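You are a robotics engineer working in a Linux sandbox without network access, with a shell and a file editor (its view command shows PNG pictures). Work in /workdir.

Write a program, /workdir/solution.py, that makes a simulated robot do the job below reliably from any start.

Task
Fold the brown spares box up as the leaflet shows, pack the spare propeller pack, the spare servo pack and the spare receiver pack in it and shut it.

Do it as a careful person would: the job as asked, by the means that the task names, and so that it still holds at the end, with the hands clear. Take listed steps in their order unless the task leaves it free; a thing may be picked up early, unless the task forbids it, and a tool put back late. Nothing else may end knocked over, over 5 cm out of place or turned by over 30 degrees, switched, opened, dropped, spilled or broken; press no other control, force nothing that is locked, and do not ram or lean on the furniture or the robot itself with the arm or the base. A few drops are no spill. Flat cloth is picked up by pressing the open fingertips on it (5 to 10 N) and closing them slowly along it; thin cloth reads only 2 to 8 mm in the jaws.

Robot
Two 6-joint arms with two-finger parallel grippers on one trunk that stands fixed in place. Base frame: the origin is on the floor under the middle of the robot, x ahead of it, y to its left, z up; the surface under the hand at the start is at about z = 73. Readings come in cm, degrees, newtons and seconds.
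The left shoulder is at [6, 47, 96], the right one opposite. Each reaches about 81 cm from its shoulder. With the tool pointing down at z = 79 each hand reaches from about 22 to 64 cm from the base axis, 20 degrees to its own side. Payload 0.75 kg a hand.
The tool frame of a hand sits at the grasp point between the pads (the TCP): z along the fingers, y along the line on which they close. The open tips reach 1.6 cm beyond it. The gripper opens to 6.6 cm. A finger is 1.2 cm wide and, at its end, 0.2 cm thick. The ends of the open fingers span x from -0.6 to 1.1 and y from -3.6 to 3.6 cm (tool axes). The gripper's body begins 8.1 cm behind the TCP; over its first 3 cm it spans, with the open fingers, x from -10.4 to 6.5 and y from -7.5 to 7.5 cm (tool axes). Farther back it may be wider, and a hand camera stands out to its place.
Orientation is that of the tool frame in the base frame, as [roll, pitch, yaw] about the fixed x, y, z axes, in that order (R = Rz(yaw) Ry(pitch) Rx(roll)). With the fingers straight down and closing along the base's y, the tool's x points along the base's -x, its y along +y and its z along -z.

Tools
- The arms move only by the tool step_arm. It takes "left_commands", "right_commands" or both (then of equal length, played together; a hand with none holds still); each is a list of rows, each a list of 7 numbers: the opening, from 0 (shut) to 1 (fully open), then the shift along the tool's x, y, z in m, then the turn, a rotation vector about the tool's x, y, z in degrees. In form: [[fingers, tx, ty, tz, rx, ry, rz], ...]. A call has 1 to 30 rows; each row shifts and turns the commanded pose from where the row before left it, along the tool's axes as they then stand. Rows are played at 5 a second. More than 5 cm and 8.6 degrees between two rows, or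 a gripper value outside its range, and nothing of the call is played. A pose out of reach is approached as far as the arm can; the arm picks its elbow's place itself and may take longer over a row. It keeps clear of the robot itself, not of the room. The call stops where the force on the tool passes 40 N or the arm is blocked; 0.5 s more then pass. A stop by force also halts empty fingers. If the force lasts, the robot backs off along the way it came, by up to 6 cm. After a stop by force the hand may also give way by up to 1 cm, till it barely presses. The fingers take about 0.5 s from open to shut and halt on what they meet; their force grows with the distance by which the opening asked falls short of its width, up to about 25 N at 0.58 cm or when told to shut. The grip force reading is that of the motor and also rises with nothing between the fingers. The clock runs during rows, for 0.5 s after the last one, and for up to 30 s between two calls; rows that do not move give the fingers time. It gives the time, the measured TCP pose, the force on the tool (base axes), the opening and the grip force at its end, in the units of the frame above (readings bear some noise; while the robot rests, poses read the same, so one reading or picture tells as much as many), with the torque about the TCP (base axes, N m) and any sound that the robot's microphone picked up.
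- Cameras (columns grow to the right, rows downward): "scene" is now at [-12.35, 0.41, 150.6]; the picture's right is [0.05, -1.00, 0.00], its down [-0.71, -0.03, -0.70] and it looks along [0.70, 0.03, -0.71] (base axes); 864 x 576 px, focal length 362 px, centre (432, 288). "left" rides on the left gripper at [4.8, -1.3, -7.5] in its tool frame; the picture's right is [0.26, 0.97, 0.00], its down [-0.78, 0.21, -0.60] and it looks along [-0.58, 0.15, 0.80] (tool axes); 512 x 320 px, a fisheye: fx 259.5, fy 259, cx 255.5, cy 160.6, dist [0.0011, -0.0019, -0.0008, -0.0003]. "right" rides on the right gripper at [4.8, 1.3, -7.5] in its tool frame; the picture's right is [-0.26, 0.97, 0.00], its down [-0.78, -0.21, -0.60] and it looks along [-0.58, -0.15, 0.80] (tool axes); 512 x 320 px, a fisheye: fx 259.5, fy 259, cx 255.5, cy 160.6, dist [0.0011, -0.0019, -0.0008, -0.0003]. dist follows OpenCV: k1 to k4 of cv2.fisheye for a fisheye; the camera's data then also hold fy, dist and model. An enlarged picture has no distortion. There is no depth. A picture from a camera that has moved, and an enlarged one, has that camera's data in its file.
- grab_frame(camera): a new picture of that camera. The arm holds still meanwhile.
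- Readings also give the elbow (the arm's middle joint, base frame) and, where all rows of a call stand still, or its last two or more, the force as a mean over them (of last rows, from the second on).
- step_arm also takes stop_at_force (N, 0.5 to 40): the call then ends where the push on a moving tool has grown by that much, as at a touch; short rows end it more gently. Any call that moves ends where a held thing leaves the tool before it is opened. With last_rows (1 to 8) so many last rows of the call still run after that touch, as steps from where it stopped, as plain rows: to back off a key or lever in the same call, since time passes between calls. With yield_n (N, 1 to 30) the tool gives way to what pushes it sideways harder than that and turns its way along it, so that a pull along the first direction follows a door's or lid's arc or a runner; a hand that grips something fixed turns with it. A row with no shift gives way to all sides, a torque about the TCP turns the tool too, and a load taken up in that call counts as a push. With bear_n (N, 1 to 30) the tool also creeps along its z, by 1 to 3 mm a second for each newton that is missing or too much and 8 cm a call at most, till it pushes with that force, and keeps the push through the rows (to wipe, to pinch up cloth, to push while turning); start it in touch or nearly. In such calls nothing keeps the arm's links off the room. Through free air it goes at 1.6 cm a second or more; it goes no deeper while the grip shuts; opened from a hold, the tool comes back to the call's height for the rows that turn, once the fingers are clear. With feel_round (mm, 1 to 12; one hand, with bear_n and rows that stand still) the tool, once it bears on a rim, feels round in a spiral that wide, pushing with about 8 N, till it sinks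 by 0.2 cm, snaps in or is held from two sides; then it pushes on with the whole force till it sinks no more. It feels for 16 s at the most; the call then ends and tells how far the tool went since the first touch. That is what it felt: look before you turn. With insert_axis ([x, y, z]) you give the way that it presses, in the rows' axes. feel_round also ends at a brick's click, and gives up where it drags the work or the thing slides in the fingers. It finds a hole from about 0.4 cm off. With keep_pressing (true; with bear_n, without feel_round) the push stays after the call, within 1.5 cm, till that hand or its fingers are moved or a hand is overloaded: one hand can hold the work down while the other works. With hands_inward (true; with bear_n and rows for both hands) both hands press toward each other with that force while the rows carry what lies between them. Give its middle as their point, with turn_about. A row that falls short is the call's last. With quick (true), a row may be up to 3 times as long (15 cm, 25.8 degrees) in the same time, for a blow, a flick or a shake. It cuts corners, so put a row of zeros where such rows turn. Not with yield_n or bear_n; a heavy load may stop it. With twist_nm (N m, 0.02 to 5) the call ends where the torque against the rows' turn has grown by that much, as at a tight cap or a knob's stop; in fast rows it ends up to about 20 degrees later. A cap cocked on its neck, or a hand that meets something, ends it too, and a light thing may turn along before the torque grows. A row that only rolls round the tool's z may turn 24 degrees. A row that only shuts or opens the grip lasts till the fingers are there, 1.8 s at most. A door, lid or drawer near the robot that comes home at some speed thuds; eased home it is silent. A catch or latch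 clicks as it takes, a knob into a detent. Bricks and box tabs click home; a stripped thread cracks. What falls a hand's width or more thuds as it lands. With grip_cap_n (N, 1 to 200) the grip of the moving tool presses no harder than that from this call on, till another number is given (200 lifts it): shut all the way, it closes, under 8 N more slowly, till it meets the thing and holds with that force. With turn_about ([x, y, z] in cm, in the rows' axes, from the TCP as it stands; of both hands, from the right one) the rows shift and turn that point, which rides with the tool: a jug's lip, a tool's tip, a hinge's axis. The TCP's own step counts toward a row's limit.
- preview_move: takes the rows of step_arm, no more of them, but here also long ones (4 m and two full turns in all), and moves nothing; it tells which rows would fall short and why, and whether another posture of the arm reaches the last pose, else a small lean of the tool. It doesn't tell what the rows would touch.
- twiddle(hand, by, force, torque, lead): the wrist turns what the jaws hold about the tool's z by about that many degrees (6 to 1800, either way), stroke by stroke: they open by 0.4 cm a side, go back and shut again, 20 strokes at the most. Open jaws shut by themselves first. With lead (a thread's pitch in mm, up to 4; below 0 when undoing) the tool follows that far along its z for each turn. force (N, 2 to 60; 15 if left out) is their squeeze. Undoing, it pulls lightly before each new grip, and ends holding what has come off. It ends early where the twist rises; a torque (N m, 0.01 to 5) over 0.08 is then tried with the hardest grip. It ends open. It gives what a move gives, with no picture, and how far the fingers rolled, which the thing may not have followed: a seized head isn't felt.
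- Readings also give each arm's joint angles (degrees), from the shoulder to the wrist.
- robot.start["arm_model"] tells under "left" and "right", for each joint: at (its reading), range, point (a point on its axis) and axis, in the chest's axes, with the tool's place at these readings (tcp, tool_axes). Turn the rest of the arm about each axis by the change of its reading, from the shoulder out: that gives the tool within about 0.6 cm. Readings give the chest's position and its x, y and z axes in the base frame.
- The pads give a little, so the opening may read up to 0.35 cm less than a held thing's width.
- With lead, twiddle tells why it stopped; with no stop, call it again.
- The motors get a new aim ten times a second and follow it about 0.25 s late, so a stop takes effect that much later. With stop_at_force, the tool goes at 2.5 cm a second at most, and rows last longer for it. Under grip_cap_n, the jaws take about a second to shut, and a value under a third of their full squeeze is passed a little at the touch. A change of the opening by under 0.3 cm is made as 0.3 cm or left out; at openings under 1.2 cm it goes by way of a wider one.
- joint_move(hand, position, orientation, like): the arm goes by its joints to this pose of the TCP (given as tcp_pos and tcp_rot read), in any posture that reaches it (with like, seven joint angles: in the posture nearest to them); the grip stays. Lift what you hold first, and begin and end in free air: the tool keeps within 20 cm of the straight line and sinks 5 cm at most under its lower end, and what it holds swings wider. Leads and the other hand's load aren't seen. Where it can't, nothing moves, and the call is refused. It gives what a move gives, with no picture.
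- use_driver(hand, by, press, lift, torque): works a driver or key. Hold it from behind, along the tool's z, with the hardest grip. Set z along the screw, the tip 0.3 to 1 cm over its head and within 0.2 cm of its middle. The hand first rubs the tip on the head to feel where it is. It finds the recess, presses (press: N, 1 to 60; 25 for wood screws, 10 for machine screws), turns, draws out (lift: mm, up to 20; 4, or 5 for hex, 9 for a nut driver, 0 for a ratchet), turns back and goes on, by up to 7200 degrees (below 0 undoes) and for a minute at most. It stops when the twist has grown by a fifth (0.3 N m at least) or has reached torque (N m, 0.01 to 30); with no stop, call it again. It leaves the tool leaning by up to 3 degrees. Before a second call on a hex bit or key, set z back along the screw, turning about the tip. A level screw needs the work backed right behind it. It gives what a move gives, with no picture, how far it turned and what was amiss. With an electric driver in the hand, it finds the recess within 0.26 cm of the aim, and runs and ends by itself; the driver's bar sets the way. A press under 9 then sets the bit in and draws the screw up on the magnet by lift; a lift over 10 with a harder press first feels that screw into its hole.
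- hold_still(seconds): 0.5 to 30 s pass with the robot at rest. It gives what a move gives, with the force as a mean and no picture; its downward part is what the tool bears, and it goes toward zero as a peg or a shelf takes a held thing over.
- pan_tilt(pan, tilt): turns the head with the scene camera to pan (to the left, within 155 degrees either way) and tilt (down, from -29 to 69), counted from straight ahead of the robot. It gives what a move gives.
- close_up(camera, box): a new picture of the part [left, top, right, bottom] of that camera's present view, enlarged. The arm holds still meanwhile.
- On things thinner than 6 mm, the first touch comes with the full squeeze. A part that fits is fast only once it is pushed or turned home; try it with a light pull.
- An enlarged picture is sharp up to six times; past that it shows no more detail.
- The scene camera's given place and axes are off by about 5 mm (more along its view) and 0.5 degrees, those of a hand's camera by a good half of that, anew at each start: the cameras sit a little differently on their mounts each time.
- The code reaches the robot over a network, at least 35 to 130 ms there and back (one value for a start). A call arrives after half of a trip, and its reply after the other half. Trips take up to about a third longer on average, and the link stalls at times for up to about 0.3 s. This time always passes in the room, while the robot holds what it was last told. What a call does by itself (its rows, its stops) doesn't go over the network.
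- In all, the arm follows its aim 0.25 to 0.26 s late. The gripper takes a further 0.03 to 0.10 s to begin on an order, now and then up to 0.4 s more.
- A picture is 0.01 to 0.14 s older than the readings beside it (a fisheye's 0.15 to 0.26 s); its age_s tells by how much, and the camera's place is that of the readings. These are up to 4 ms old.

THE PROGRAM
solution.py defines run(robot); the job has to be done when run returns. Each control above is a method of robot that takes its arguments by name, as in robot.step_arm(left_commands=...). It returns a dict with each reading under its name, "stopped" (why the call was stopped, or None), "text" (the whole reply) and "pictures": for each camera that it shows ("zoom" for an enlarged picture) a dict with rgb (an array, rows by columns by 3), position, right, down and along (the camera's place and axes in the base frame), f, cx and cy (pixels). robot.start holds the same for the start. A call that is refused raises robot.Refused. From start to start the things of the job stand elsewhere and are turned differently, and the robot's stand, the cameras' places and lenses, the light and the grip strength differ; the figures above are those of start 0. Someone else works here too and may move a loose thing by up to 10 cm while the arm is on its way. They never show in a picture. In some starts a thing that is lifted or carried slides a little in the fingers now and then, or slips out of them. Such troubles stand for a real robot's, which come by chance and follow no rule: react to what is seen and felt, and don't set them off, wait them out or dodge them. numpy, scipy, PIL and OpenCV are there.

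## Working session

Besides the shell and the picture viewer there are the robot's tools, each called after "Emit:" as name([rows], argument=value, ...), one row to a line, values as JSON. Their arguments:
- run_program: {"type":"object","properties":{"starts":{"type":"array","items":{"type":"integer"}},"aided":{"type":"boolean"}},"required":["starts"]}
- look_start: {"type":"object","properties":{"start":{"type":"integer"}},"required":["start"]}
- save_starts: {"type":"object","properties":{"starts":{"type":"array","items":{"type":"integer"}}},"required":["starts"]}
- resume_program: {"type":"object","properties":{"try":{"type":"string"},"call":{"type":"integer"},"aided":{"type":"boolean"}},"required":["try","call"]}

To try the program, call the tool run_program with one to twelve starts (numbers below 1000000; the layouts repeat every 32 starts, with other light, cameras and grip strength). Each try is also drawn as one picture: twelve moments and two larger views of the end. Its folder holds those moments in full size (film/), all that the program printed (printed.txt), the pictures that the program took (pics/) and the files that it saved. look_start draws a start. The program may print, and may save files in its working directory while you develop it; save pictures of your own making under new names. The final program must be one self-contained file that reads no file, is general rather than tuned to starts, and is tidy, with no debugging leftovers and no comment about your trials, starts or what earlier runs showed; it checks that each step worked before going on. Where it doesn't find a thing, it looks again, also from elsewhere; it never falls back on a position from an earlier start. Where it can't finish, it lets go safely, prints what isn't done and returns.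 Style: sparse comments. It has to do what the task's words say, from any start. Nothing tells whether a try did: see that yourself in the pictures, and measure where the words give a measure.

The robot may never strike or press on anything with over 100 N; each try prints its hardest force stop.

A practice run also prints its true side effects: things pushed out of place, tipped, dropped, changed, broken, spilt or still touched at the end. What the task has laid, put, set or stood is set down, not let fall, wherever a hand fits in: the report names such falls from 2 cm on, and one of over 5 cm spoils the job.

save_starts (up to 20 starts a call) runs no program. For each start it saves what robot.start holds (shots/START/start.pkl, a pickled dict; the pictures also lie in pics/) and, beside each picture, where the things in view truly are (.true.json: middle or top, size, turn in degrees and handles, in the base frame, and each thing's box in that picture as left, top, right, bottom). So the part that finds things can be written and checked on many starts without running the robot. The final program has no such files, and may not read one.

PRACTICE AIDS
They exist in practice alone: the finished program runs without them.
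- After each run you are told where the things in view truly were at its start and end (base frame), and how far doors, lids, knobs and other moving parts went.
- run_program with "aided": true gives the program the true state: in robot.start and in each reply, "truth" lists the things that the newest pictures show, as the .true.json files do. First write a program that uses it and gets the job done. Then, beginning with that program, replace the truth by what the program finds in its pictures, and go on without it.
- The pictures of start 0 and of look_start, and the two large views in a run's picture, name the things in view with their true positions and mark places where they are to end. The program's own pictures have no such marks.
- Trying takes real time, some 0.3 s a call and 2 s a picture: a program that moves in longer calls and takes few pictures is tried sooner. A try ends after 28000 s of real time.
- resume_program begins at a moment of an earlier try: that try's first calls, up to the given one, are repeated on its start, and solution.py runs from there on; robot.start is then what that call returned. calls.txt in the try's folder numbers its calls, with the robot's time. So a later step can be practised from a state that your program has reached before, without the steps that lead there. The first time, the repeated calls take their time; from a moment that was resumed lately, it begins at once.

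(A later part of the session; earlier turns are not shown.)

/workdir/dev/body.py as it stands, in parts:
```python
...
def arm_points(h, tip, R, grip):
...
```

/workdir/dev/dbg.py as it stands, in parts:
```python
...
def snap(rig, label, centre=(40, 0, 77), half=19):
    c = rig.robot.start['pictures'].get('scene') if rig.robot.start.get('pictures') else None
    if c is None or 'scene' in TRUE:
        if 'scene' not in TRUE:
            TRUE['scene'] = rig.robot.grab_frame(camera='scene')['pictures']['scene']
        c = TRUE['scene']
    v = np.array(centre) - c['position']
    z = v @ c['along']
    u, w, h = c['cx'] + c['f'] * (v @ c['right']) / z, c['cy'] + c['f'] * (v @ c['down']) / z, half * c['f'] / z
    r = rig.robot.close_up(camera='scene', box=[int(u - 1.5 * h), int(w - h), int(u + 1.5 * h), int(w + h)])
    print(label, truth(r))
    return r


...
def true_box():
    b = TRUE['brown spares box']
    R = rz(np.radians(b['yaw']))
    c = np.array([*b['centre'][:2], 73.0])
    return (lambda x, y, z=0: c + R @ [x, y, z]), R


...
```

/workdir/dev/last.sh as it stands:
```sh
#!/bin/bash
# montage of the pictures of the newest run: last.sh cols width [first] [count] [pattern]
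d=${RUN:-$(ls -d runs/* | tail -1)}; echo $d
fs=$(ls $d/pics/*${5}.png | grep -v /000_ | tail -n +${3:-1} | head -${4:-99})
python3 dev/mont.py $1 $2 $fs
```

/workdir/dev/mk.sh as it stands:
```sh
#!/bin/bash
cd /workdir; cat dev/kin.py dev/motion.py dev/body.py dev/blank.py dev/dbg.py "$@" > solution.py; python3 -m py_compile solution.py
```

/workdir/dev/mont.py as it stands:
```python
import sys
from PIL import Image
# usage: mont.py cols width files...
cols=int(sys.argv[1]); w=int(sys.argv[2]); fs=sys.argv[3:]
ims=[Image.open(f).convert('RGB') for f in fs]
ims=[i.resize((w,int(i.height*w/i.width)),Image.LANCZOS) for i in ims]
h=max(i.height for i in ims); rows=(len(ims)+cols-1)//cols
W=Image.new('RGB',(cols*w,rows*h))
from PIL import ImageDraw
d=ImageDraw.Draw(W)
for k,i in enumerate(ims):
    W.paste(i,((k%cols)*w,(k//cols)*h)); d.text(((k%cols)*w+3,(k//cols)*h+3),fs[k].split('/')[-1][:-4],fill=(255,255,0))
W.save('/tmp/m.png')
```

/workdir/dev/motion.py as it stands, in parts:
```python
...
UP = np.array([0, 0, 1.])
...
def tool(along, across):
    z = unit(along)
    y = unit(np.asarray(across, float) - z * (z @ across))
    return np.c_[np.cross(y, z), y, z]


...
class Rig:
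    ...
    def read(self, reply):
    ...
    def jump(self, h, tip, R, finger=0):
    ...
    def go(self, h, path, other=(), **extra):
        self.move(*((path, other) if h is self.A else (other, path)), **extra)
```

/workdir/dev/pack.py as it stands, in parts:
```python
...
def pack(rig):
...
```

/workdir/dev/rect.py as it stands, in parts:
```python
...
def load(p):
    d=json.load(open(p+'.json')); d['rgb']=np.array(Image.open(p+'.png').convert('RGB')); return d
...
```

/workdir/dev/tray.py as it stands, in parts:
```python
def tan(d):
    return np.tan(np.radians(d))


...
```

Emit:
resume_program(try="052_start1", call=293, aided=true)

```text
start 1: the program ran to its end; ended at 539 s after 32 calls; force stops 0; side effects: none; picture: runs/056_start1/film.png
truly, at the start (base frame, cm): brown spares box middle [43.8, 7.8, 73.1], turned -174.0 degrees; spare propeller pack middle [42.7, -34.8, 73.9], turned -165.0 degrees; brown spares box inside top [43.8, 7.6, 73.3], turned -174.0 degrees; spare servo pack middle [37.0, 32.9, 74.0], turned 39.0 degrees; spare receiver pack middle [47.3, 41.4, 74.0], turned 45.0 degrees; brown spares box inner wall middle [42.1, 24.6, 73.1], turned to 0.0 degrees (shut 90.0, open 0.0); brown spares box wall top middle [42.4, 22.0, 73.1], turned to -0.0 degrees (shut 90.0, open 0.0); brown spares box front wall middle [42.6, 19.3, 73.1], turned to -0.0 degrees (shut 90.0, open 0.0); brown spares box left front ear middle [53.6, 20.6, 73.1], turned to -0.0 degrees (shut 90.0, open 0.0); brown spares box right front ear middle [31.7, 18.4, 73.1], turned to -0.0 degrees (shut 90.0, open 0.0); brown spares box right back ear middle [34.0, -4.7, 73.1], turned to 0.0 degrees (shut 90.0, open 0.0); brown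 spares box left side middle [54.8, 8.9, 73.1], turned to 0.0 degrees (shut 90.0, open 0.0); brown spares box right side middle [32.8, 6.7, 73.1], turned to 0.0 degrees (shut 90.0, open 0.0); brown spares box right lid wing middle [36.1, -15.9, 73.1], turned to 0.0 degrees (shut 90.0, open 0.0); brown spares box back wall middle [44.9, -3.7, 73.1], turned to -0.0 degrees (shut 90.0, open 0.0); brown spares box lid middle [46.0, -14.6, 73.1], turned to 0.0 degrees (shut 90.0, open 0.0)
truly, at the end (base frame, cm): brown spares box middle [37.2, 5.6, 73.1], turned -178.0 degrees; spare propeller pack middle [37.5, 0.5, 75.1], turned 180.0 degrees; brown spares box inside top [37.2, 5.4, 73.3], turned -178.0 degrees; spare servo pack middle [33.7, 5.6, 74.3], turned -90.0 degrees; spare receiver pack middle [40.5, 7.5, 74.3], turned -88.0 degrees; brown spares box wall top middle [37.0, 14.4, 77.9], turned to 80.0 degrees (shut 90.0, open 0.0); brown spares box back wall middle [37.5, -3.7, 75.5], turned to 87.5 degrees (shut 90.0, open 0.0); brown spares box inner wall middle [37.0, 14.1, 75.7], turned to 100.4 degrees (shut 90.0, open 0.0); brown spares box front wall middle [37.0, 14.7, 75.5], turned to 89.6 degrees (shut 90.0, open 0.0); brown spares box lid flap middle [37.0, 13.6, 75.3], turned to 83.4 degrees (shut 90.0, open 0.0); brown spares box right back ear middle [31.5, -3.5, 75.5], turned to 89.4 degrees (shut 90.0, open 0.0); brown spares box left back ear middle [43.5, -3.1, 75.5], turned to 89.7 degrees (shut 90.0, open 0.0); brown spares box lid middle [37.2, 4.9, 77.5], turned to 94.7 degrees (shut 90.0, open 0.0); brown spares box left lid wing middle [45.5, 5.3, 75.7], turned to 87.7 degrees (shut 90.0, open 0.0); brown spares box left side middle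 [45.9, 5.8, 75.5], turned to 89.6 degrees (shut 90.0, open 0.0); brown spares box right lid wing middle [29.0, 4.9, 75.7], turned to 87.8 degrees (shut 90.0, open 0.0)
truly, parts that move: brown spares box inner wall turns from 90 (shut) to 0 (open) degrees: 0 at the start, 0 to 100.4 on the way, 100.4 at the end; brown spares box wall top turns from 90 (shut) to 0 (open) degrees: -0 at the start, -0 to 80 on the way, 80 at the end; brown spares box front wall turns from 90 (shut) to 0 (open) degrees: -0 at the start, -0 to 89.6 on the way, 89.6 at the end; brown spares box left front ear turns from 90 (shut) to 0 (open) degrees: -0 at the start, -0 to -0 on the way, -0 at the end; brown spares box right front ear turns from 90 (shut) to 0 (open) degrees: -0 at the start, -0 to 89.6 on the way, 89.6 at the end; brown spares box right back ear turns from 90 (shut) to 0 (open) degrees: 0 at the start, 0 to 90.1 on the way, 89.4 at the end; brown spares box left side turns from 90 (shut) to 0 (open) degrees: 0 at the start, 0 to 89.6 on the way, 89.6 at the end; brown spares box right side turns from 90 (shut) to 0 (open) degrees: 0 at the start, 0 to 90.2 on the way, 90.1 at the end
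start box 37.3,5.3,-179 rs=90 ls=89 top=79 iw=100 rbe=90 lbe=89 bw=35 rw=88 lw=82 flap=52
 box 37.4,5.3,-179 rfe=90 fw=90 bw=90 lid=67 lw=87 flap=50
   27 phi 22 A -9.5,3.9 [-0.  1.  2.] B 4.6,7.0 [-4. -5.  3.]
 box 37.4,5.3,-179 
   A up phi 22 A -13.1,14.0 [ 0. -0. -4.] B 4.6,7.0 [-4. -4.  3.]
 box 37.4,5.3,-179 lid=71 flap=62
   A on phi 18 A -9.3,9.0 [-3.  2.  3.] B 4.6,6.8 [-3. -4.  1.]
 box 37.4,5.4,-179 flap=66
   B behind phi 19 A -9.1,9.0 [-1.  3.  2.] B 9.7,3.8 [-3. -6.  2.]
 box 37.4,5.4,-179 flap=75
   (-8.6, 8.5, 2, -2) phi 18 A -8.8,8.4 [-2.  6.  2.] B 9.6,3.8 [-4. -7.  2.]
 box 37.3,5.5,-179 lid=76 flap=94
   (-8.0, 7.7, 4, -2) phi 14 A -8.0,7.5 [-3.  7.  3.] B 9.7,3.8 [-5. -8.  1.]
 box 37.3,5.5,-179 lid=80 flap=102
   (-7.9, 6.6, 4, -2) phi 10 A -7.9,6.4 [-4.  8.  4.] B 9.7,3.8 [-4. -9.  2.]
 box 37.3,5.5,-179 lid=82 flap=99
   (-8.1, 5.7, 3, -3) phi 8 A -8.1,5.5 [2. 3. 2.] B 9.7,3.8 [-4. -6.  2.]
 box 37.3,5.6,-178 bw=87 lid=86 flap=90
   off phi 8 A -5.4,9.0 [-4.  4.  0.] B 10.0,3.7 [ 3.  2. -2.]
 box 37.2,5.6,-178 lid=94 flap=86
   down phi -2 A -5.5,5.0 [1. 0. 4.] B 10.1,3.7 [ 3.  3. -2.]
 box 37.2,5.6,-178 flap=83
   pressed phi -2 A -5.5,4.8 [ 2. -0.  6.] B 10.1,3.7 [ 3.  3. -3.]
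 box 37.2,5.6,-178 
   shut phi -2 A -10.1,15.2 [ 4. -4. -1.] B 16.3,11.9 [ 4.  4. -2.]
 box 37.2,5.6,-178 
   shut phi -2 A -10.1,15.2 [ 4. -4. -1.] B 16.3,11.9 [ 4.  4. -2.]
```

```bash
cd /workdir && dev/last.sh 3 560 10 6 zoom
```

```text
runs/056_start1
```

View /tmp/m.png

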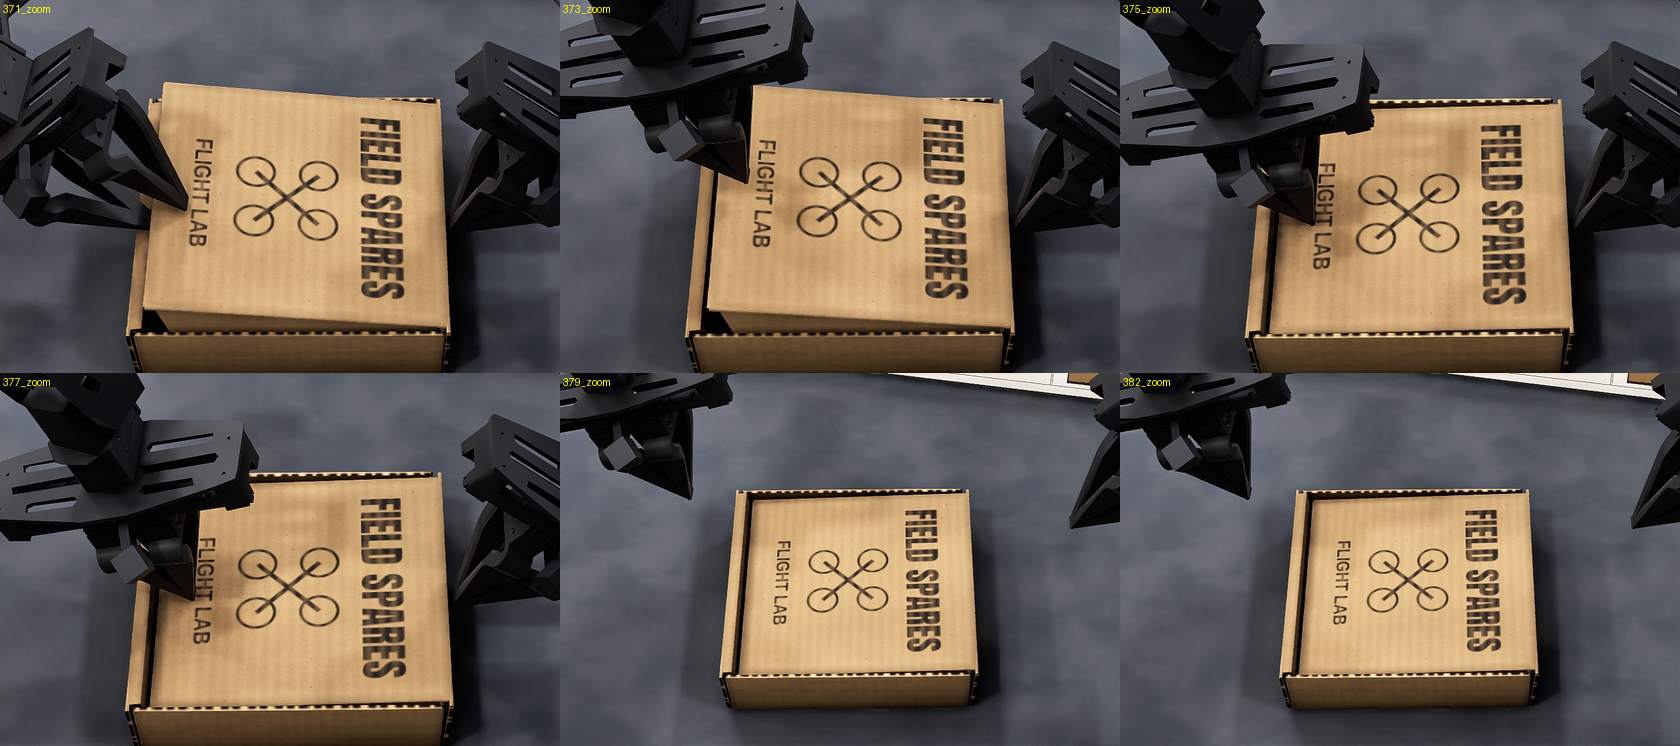

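```bash
cd /workdir
mkdir -p bak && cp -r dev bak/dev_truth1; python3 - <<'E'
import pickle,numpy as np,json,glob
s=pickle.load(open('shots/1/start.pkl','rb'))
print(s.keys())
for n,p in s['pictures'].items(): print(n,{k:(v.shape if k=='rgb' else v) for k,v in p.items()})
print(open(sorted(glob.glob('runs/056_start1/pics/*zoom.json'))[-1]).read())
for k in range(0,32,4):
    s=pickle.load(open(f'shots/{k}/start.pkl','rb')); c=s['pictures']['scene']
    t=json.load(open(f'shots/{k}/pics/000_scene.true.json')); t=t if isinstance(t,list) else t.get('things',t)
    print(k,c['position'],round(c['f']),s['pictures']['left']['f'],s['chest position'],s['head pan, tilt'],t[0]['foot_top_z'],s['left_tcp_pos'],s['right_tcp_pos'])
E
nproc; free -g | head -2
```

```text
dict_keys(['stopped', 'text', 'time_s', 'left_tcp_pos', 'left_tcp_rot', 'left_wrist_force', 'left_moment', 'left_finger_gap', 'left_gripper_force', 'left_joint angles', 'left_elbow', 'right_tcp_pos', 'right_tcp_rot', 'right_wrist_force', 'right_moment', 'right_finger_gap', 'right_gripper_force', 'right_joint angles', 'right_elbow', 'chest position', 'chest axes', 'head pan, tilt', 'pictures', 'arm_model'])
scene {'position': array([-1.3470e+01,  1.1000e-01,  1.4906e+02]), 'right': array([ 0.0155, -0.9999,  0.    ]), 'down': array([-0.8352, -0.0129, -0.5499]), 'along': array([ 0.5498,  0.0085, -0.8353]), 'f': 391.4, 'cx': 432.0, 'cy': 288.0, 'age_s': 0.026, 'rgb': (576, 864, 3)}
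right {'position': array([ 23.86,  -2.49, 112.97]), 'right': array([ 0.2473,  0.9686, -0.0226]), 'down': array([ 0.7841, -0.1864,  0.5919]), 'along': array([ 0.5692, -0.1642, -0.8057]), 'f': 259.5, 'cx': 255.5, 'cy': 160.6, 'fy': 259.0, 'dist': array([ 0.0011, -0.0019, -0.0008, -0.0003]), 'model': 'fisheye', 'age_s': 0.21, 'rgb': (320, 512, 3)}
left {'position': array([ 39.62,  28.79, 105.3 ]), 'right': array([-0.2551,  0.9669,  0.0126]), 'down': array([0.7871, 0.2001, 0.5834]), 'along': array([ 0.5615,  0.1588, -0.8121]), 'f': 259.5, 'cx': 255.5, 'cy': 160.6, 'fy': 259.0, 'dist': array([ 0.0011, -0.0019, -0.0008, -0.0003]), 'model': 'fisheye', 'age_s': 0.25, 'rgb': (320, 512, 3)}
{"position": [-13.47, 0.11, 149.06], "right": [0.0155, -0.9999, 0.0], "down": [-0.8352, -0.0129, -0.5499], "along": [0.5498, 0.0085, -0.8353], "f": 1761.1, "cx": 526.5, "cy": 382.5, "age_s": 0.046}
0 [-12.35   0.41 150.6 ] 362 259.5 [-0.01, 0.02, 96.0] [2.8, 45.3] [73.0, 73.3] [36.74, 25.0, 101.53] [34.88, -4.5, 102.7]
4 [-12.46  -1.68 150.7 ] 363 259.5 [0.0, -0.01, 96.0] [-11.5, 44.7] [73.0, 73.3] [32.66, 13.61, 102.65] [38.45, -15.98, 96.65]
8 [-13.51   0.42 149.03] 441 259.5 [-0.01, -0.0, 96.0] [3.4, 56.9] [73.0, 73.3] [32.58, 13.88, 105.24] [27.75, -7.75, 103.32]
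12 [-14.89  -1.04 147.83] 387 259.5 [-0.01, -0.01, 95.99] [-10.1, 67.4] [73.0, 73.3] [35.31, 22.34, 100.12] [34.96, -3.83, 102.98]
16 [-1.2230e+01  1.0000e-01  1.5079e+02] 397 259.5 [0.0, 0.01, 95.99] [0.7, 44.0] [73.0, 73.3] [35.13, 38.25, 101.95] [28.64, -0.7, 93.22]
20 [-12.27   0.86 150.8 ] 384 259.5 [-0.0, -0.03, 96.0] [5.8, 43.9] [73.0, 73.3] [39.13, 21.79, 95.75] [33.92, -9.63, 102.59]
24 [-1.2450e+01  1.2000e-01  1.5043e+02] 399 259.5 [0.02, -0.01, 96.0] [0.8, 46.6] [73.0, 73.3] [32.53, 13.91, 103.59] [30.64, -17.69, 105.83]
28 [-13.69  -0.52 148.85] 434 259.5 [0.01, -0.01, 96.02] [-4.2, 58.4] [73.0, 73.3] [39.32, 13.82, 96.33] [33.55, -10.87, 102.46]
2
               total        used        free      shared  buff/cache   available
Mem:               3           0           3           0           0           3
```

```bash
cd /workdir && cat > dev/cal.py <<'E'

def run(robot):
    import pickle
    rig = Rig(robot)
    A, B = rig.A, rig.B
    robot.pan_tilt(pan=0, tilt=55)
    data = []
    for h in (A, B):
        rig.jump(h, np.array([30, 34 * h.side, 100.]), tool(-UP, [0, 1, 0]))
    scene = robot.grab_frame(camera='scene')['pictures']['scene']
    r = snap(rig, 'start', (42, 0, 73), 26)
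    data.append(dict(kind='scene', pic=r['pictures']['zoom'], truth=r['truth']))
    P, Rb = true_box()
    rng = np.random.default_rng(1)
    for h in (A, B):
        n = 0
        while n < 20:
            aim = P(rng.uniform(-9, 9), rng.uniform(-14, 6) if h is A else rng.uniform(0, 28))
            lean = rng.uniform(0, 60)
            az = np.radians(-h.side * rng.uniform(40, 130))
            along = -UP + tan(lean) * np.array([np.cos(az), np.sin(az), 0])
            R = tool(along, rng.normal(size=3))
            tip = aim - R[:, 2] * rng.uniform(11, 18) + R[:, 0] * 3
            h.q = None
            pts, q = arm_points(h, tip, R, 1)
            if q is None or np.abs(q[[3, 5]]).max() > 2.7 or not .35 < q[4] < 1.9 or q[2] > 2.7 or pts[:, 2].min() < 79 or pts[:, 0].max() > 54 or pts[pts[:, 2] < 96, 0].min() < 18:
                continue
            if np.linalg.norm(tip - R[:, 2] * 21.6 - h.chain.s) > 56:
                continue
            try:
                rig.jump(h, tip, R)
            except Exception as e:
                print('skip', e)
                continue
            rig.go(h, [dict(grip=n % 2, rows=3)])
            r = robot.grab_frame(camera=h.name)
            d = dict(kind=h.name, pic=r['pictures'][h.name], truth=r['truth'], reply={k: v for k, v in rig.last.items() if k not in ('pictures', 'truth')}, cmd=h.cmd, q=h.q)
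            if n % 3 == 1 or n % 6 == 0:
                d['zoom'] = snap(rig, '', (tip + aim) / 2, 14)['pictures']['zoom']
            data.append(d)
            n += 1
        rig.jump(h, np.array([30, 34 * h.side, 100.]), tool(-UP, [0, 1, 0]))
    pickle.dump(data, open('cal.pkl', 'wb'))
E
dev/mk.sh dev/tray.py dev/cal.py; sed -i 's/^    print(label, truth(r))$/    s = truth(r)\n    if label:\n        print(label, s)/' dev/dbg.py; dev/mk.sh dev/tray.py dev/cal.py
```

```text
(no output)
```

Emit:
run_program(starts=[1,2], aided=true)

```text
start 1: the program ran to its end; ended at 165 s after 149 calls; force stops 0; side effects: none; picture: runs/057_start1/film.png
truly, at the start (base frame, cm): brown spares box middle [43.8, 7.8, 73.1], turned -174.0 degrees; spare propeller pack middle [42.7, -34.8, 73.9], turned -165.0 degrees; brown spares box inside top [43.8, 7.6, 73.3], turned -174.0 degrees; spare servo pack middle [37.0, 32.9, 74.0], turned 39.0 degrees; spare receiver pack middle [47.3, 41.4, 74.0], turned 45.0 degrees; brown spares box inner wall middle [42.1, 24.6, 73.1], turned to 0.0 degrees (shut 90.0, open 0.0); brown spares box wall top middle [42.4, 22.0, 73.1], turned to -0.0 degrees (shut 90.0, open 0.0); brown spares box front wall middle [42.6, 19.3, 73.1], turned to -0.0 degrees (shut 90.0, open 0.0); brown spares box left front ear middle [53.6, 20.6, 73.1], turned to -0.0 degrees (shut 90.0, open 0.0); brown spares box right front ear middle [31.7, 18.4, 73.1], turned to -0.0 degrees (shut 90.0, open 0.0); brown spares box right back ear middle [34.0, -4.7, 73.1], turned to 0.0 degrees (shut 90.0, open 0.0); brown spares box left side middle [54.8, 8.9, 73.1], turned to 0.0 degrees (shut 90.0, open 0.0); brown spares box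 right side middle [32.8, 6.7, 73.1], turned to 0.0 degrees (shut 90.0, open 0.0); brown spares box right lid wing middle [36.1, -15.9, 73.1], turned to 0.0 degrees (shut 90.0, open 0.0); brown spares box back wall middle [44.9, -3.7, 73.1], turned to -0.0 degrees (shut 90.0, open 0.0); brown spares box lid middle [46.0, -14.6, 73.1], turned to 0.0 degrees (shut 90.0, open 0.0)
truly, at the end (base frame, cm): brown spares box middle [43.8, 7.8, 73.1], turned -174.0 degrees; spare propeller pack middle [42.7, -34.8, 73.9], turned -165.0 degrees; brown spares box inside top [43.8, 7.6, 73.3], turned -174.0 degrees; spare servo pack middle [37.0, 32.9, 74.0], turned 39.0 degrees; spare receiver pack middle [47.3, 41.4, 74.0], turned 45.0 degrees; brown spares box inner wall middle [42.1, 24.6, 73.1], turned to 0.0 degrees (shut 90.0, open 0.0); brown spares box right front ear middle [31.7, 18.4, 73.1], turned to -0.0 degrees (shut 90.0, open 0.0); brown spares box wall top middle [42.4, 22.0, 73.1], turned to -0.0 degrees (shut 90.0, open 0.0); brown spares box lid flap middle [47.1, -25.1, 73.1], turned to 0.0 degrees (shut 90.0, open 0.0); brown spares box right lid wing middle [36.1, -15.9, 73.1], turned to 0.0 degrees (shut 90.0, open 0.0); brown spares box front wall middle [42.6, 19.3, 73.1], turned to -0.0 degrees (shut 90.0, open 0.0); brown spares box lid middle [46.0, -14.6, 73.1], turned to 0.0 degrees (shut 90.0, open 0.0); brown spares box left front ear middle [53.6, 20.6, 73.1], turned to -0.0 degrees (shut 90.0, open 0.0); brown spares box right side middle [32.8, 6.7, 73.1], turned to 0.0 degrees (shut 90.0, open 0.0); brown spares box right back ear middle [34.0, -4.7, 73.1], turned to 0.0 degrees (shut 90.0, open 0.0); brown spares box left lid wing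 middle [56.1, -13.9, 73.1], turned to 0.0 degrees (shut 90.0, open 0.0)
truly, parts that move: brown spares box inner wall turns from 90 (shut) to 0 (open) degrees: 0 at the start, 0 to 0 on the way, 0 at the end; brown spares box wall top turns from 90 (shut) to 0 (open) degrees: -0 at the start, -0 to -0 on the way, -0 at the end; brown spares box front wall turns from 90 (shut) to 0 (open) degrees: -0 at the start, -0 to -0 on the way, -0 at the end; brown spares box left front ear turns from 90 (shut) to 0 (open) degrees: -0 at the start, -0 to -0 on the way, -0 at the end; brown spares box right front ear turns from 90 (shut) to 0 (open) degrees: -0 at the start, -0 to -0 on the way, -0 at the end; brown spares box right back ear turns from 90 (shut) to 0 (open) degrees: 0 at the start, 0 to 0 on the way, 0 at the end; brown spares box left side turns from 90 (shut) to 0 (open) degrees: 0 at the start, 0 to 0 on the way, 0 at the end; brown spares box right side turns from 90 (shut) to 0 (open) degrees: 0 at the start, 0 to 0 on the way, 0 at the end
start box 43.8,7.8,-174

start 2: the program ran to its end; ended at 177 s after 149 calls; force stops 0; side effects: none; picture: runs/057_start2/film.png
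truly, at the start (base frame, cm): brown spares box middle [38.3, 6.2, 73.1], turned -179.0 degrees; spare propeller pack middle [46.5, -38.0, 73.9], turned -42.0 degrees; brown spares box inside top [38.3, 6.0, 73.3], turned -179.0 degrees; spare servo pack middle [47.6, 32.6, 74.0], turned 152.0 degrees; spare receiver pack middle [58.7, 33.4, 74.0], turned -3.0 degrees; brown spares box inner wall middle [38.0, 23.1, 73.1], turned to 0.0 degrees (shut 90.0, open 0.0); brown spares box wall top middle [38.1, 20.4, 73.1], turned to -0.0 degrees (shut 90.0, open 0.0); brown spares box front wall middle [38.1, 17.7, 73.1], turned to -0.0 degrees (shut 90.0, open 0.0); brown spares box back wall middle [38.5, -5.3, 73.1], turned to -0.0 degrees (shut 90.0, open 0.0); brown spares box right front ear middle [27.1, 17.8, 73.1], turned to -0.0 degrees (shut 90.0, open 0.0); brown spares box right back ear middle [27.5, -5.5, 73.1], turned to 0.0 degrees (shut 90.0, open 0.0); brown spares box left front ear middle [49.1, 18.2, 73.1], turned to -0.0 degrees (shut 90.0, open 0.0); brown spares box lid middle [38.7, -16.3, 73.1], turned to 0.0 degrees (shut 90.0, open 0.0); brown spares box right lid wing middle [28.7, -16.8, 73.1], turned to 0.0 degrees (shut 90.0, open 0.0); brown spares box right side middle [27.3, 6.0, 73.1], turned to 0.0 degrees (shut 90.0, open 0.0); brown spares box left back ear middle [49.5, -5.1, 73.1], turned to 0.0 degrees (shut 90.0, open 0.0)
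truly, at the end (base frame, cm): brown spares box middle [38.3, 6.2, 73.1], turned -179.0 degrees; spare propeller pack middle [46.5, -38.0, 73.9], turned -42.0 degrees; brown spares box inside top [38.3, 6.0, 73.3], turned -179.0 degrees; spare servo pack middle [47.6, 32.6, 74.0], turned 152.0 degrees; spare receiver pack middle [58.7, 33.4, 74.0], turned -3.0 degrees; brown spares box lid flap middle [38.9, -26.9, 73.1], turned to 0.0 degrees (shut 90.0, open 0.0); brown spares box inner wall middle [38.0, 23.1, 73.1], turned to 0.0 degrees (shut 90.0, open 0.0); brown spares box wall top middle [38.1, 20.4, 73.1], turned to -0.0 degrees (shut 90.0, open 0.0); brown spares box right lid wing middle [28.7, -16.8, 73.1], turned to 0.0 degrees (shut 90.0, open 0.0); brown spares box right front ear middle [27.1, 17.8, 73.1], turned to -0.0 degrees (shut 90.0, open 0.0); brown spares box front wall middle [38.1, 17.7, 73.1], turned to -0.0 degrees (shut 90.0, open 0.0); brown spares box lid middle [38.7, -16.3, 73.1], turned to 0.0 degrees (shut 90.0, open 0.0); brown spares box left front ear middle [49.1, 18.2, 73.1], turned to -0.0 degrees (shut 90.0, open 0.0); brown spares box left lid wing middle [48.8, -16.4, 73.1], turned to 0.0 degrees (shut 90.0, open 0.0); brown spares box right back ear middle [27.5, -5.5, 73.1], turned to 0.0 degrees (shut 90.0, open 0.0); brown spares box right side middle [27.3, 6.0, 73.1], turned to 0.0 degrees (shut 90.0, open 0.0)
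truly, parts that move: brown spares box inner wall turns from 90 (shut) to 0 (open) degrees: 0 at the start, 0 to 0 on the way, 0 at the end; brown spares box wall top turns from 90 (shut) to 0 (open) degrees: -0 at the start, -0 to -0 on the way, -0 at the end; brown spares box front wall turns from 90 (shut) to 0 (open) degrees: -0 at the start, -0 to -0 on the way, -0 at the end; brown spares box back wall turns from 90 (shut) to 0 (open) degrees: -0 at the start, -0 to -0 on the way, -0 at the end; brown spares box right front ear turns from 90 (shut) to 0 (open) degrees: -0 at the start, -0 to -0 on the way, -0 at the end; brown spares box right back ear turns from 90 (shut) to 0 (open) degrees: 0 at the start, 0 to 0 on the way, 0 at the end; brown spares box left front ear turns from 90 (shut) to 0 (open) degrees: -0 at the start, -0 to -0 on the way, -0 at the end; brown spares box lid turns from 90 (shut) to 0 (open) degrees: 0 at the start, 0 to 0 on the way, 0 at the end
start box 38.3,6.2,-179
```

```bash
cd /workdir && cat > dev/warm.py <<'E'
import pickle,numpy as np,cv2
from PIL import Image
d=pickle.load(open('runs/057_start2/cal.pkl','rb'))
ims=[]
for x in d[1:5]+d[21:25]:
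    ims.append(x['pic']['rgb'])
rows=[np.hstack(ims[:4]),np.hstack(ims[4:])]
def warm(a):
    a=a.astype(np.float32); r,g,b=a[...,0],a[...,1],a[...,2]
    return np.minimum(r-g,g-b)
w=np.clip(warm(rows[1])*5+40,0,255).astype(np.uint8)
Image.fromarray(np.vstack(rows+[np.dstack([w]*3)])).save('/tmp/m.png')
import json
for k in range(0,32,2):
    s=pickle.load(open(f'shots/{k}/start.pkl','rb')); c=s['pictures']['scene']
    t=json.load(open(f'shots/{k}/pics/000_scene.true.json')); t=t if isinstance(t,list) else t.get('things',t)
    out=str(k)
    for x in t:
        if x['name'] in('brown spares box lid','spare propeller pack','spare servo pack','spare receiver pack'):
            l,tp,r,b=x['box']; m=c['rgb'][(3*tp+b)//4:(tp+3*b)//4,(3*l+r)//4:(l+3*r)//4].reshape(-1,3)
            out+=f" {x['name'].split()[-2 if 'pack' in x['name'] else -1][:4]} {np.median(m,0).astype(int).tolist()}"
    v=np.array([32,-44,73])-c['position']; u=int(c['cx']+c['f']*(v@c['right'])/(v@c['along'])); w=int(c['cy']+c['f']*(v@c['down'])/(v@c['along']))
    v=np.array([55,-15,73])-c['position']; u=int(c['cx']+c['f']*(v@c['right'])/(v@c['along'])); w=int(c['cy']+c['f']*(v@c['down'])/(v@c['along']))
    print(out,'table',np.median(c['rgb'][w-5:w+5,u-9:u+9].reshape(-1,3),0).astype(int).tolist())
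E
python3 dev/warm.py
```

```text
0 prop [59, 186, 85] serv [250, 129, 123] rece [85, 118, 170] lid [208, 181, 126] table [218, 196, 141]
2 prop [47, 133, 56] serv [213, 93, 80] rece [135, 166, 200] lid [193, 164, 111] table [73, 73, 72]
4 prop [71, 184, 89] serv [236, 72, 64] rece [100, 138, 201] lid [211, 169, 118] table [223, 185, 136]
6 prop [62, 162, 80] serv [233, 97, 92] rece [155, 186, 232] lid [212, 179, 133] table [81, 80, 84]
8 prop [64, 170, 76] serv [238, 118, 107] rece [161, 178, 222] lid [224, 192, 140] table [228, 196, 146]
10 prop [43, 131, 60] serv [219, 88, 85] rece [68, 104, 190] lid [197, 167, 123] table [79, 78, 83]
12 prop [84, 191, 106] serv [245, 96, 88] rece [151, 190, 247] lid [216, 180, 129] table [220, 186, 137]
14 prop [38, 130, 56] serv [226, 103, 99] rece [73, 112, 193] lid [191, 161, 114] table [8, 8, 8]
16 prop [54, 157, 73] serv [233, 122, 118] rece [145, 174, 223] lid [207, 176, 124] table [57, 57, 60]
18 prop [46, 144, 63] serv [248, 146, 140] rece [183, 214, 252] lid [213, 181, 125] table [74, 78, 79]
20 prop [42, 146, 64] serv [219, 68, 64] rece [61, 104, 189] lid [212, 185, 136] table [74, 77, 83]
22 prop [64, 176, 84] serv [241, 129, 123] rece [18, 15, 18] lid [207, 170, 122] table [216, 181, 133]
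24 prop [40, 129, 59] serv [216, 101, 99] rece [104, 132, 195] lid [171, 141, 100] table [65, 63, 66]
26 prop [62, 177, 88] serv [251, 156, 154] rece [156, 188, 242] lid [219, 194, 149] table [218, 194, 148]
28 prop [72, 201, 98] serv [255, 156, 146] rece [111, 164, 242] lid [233, 205, 151] table [231, 205, 155]
30 prop [51, 160, 76] serv [218, 108, 104] rece [130, 160, 220] lid [200, 177, 131] table [78, 84, 89]
```

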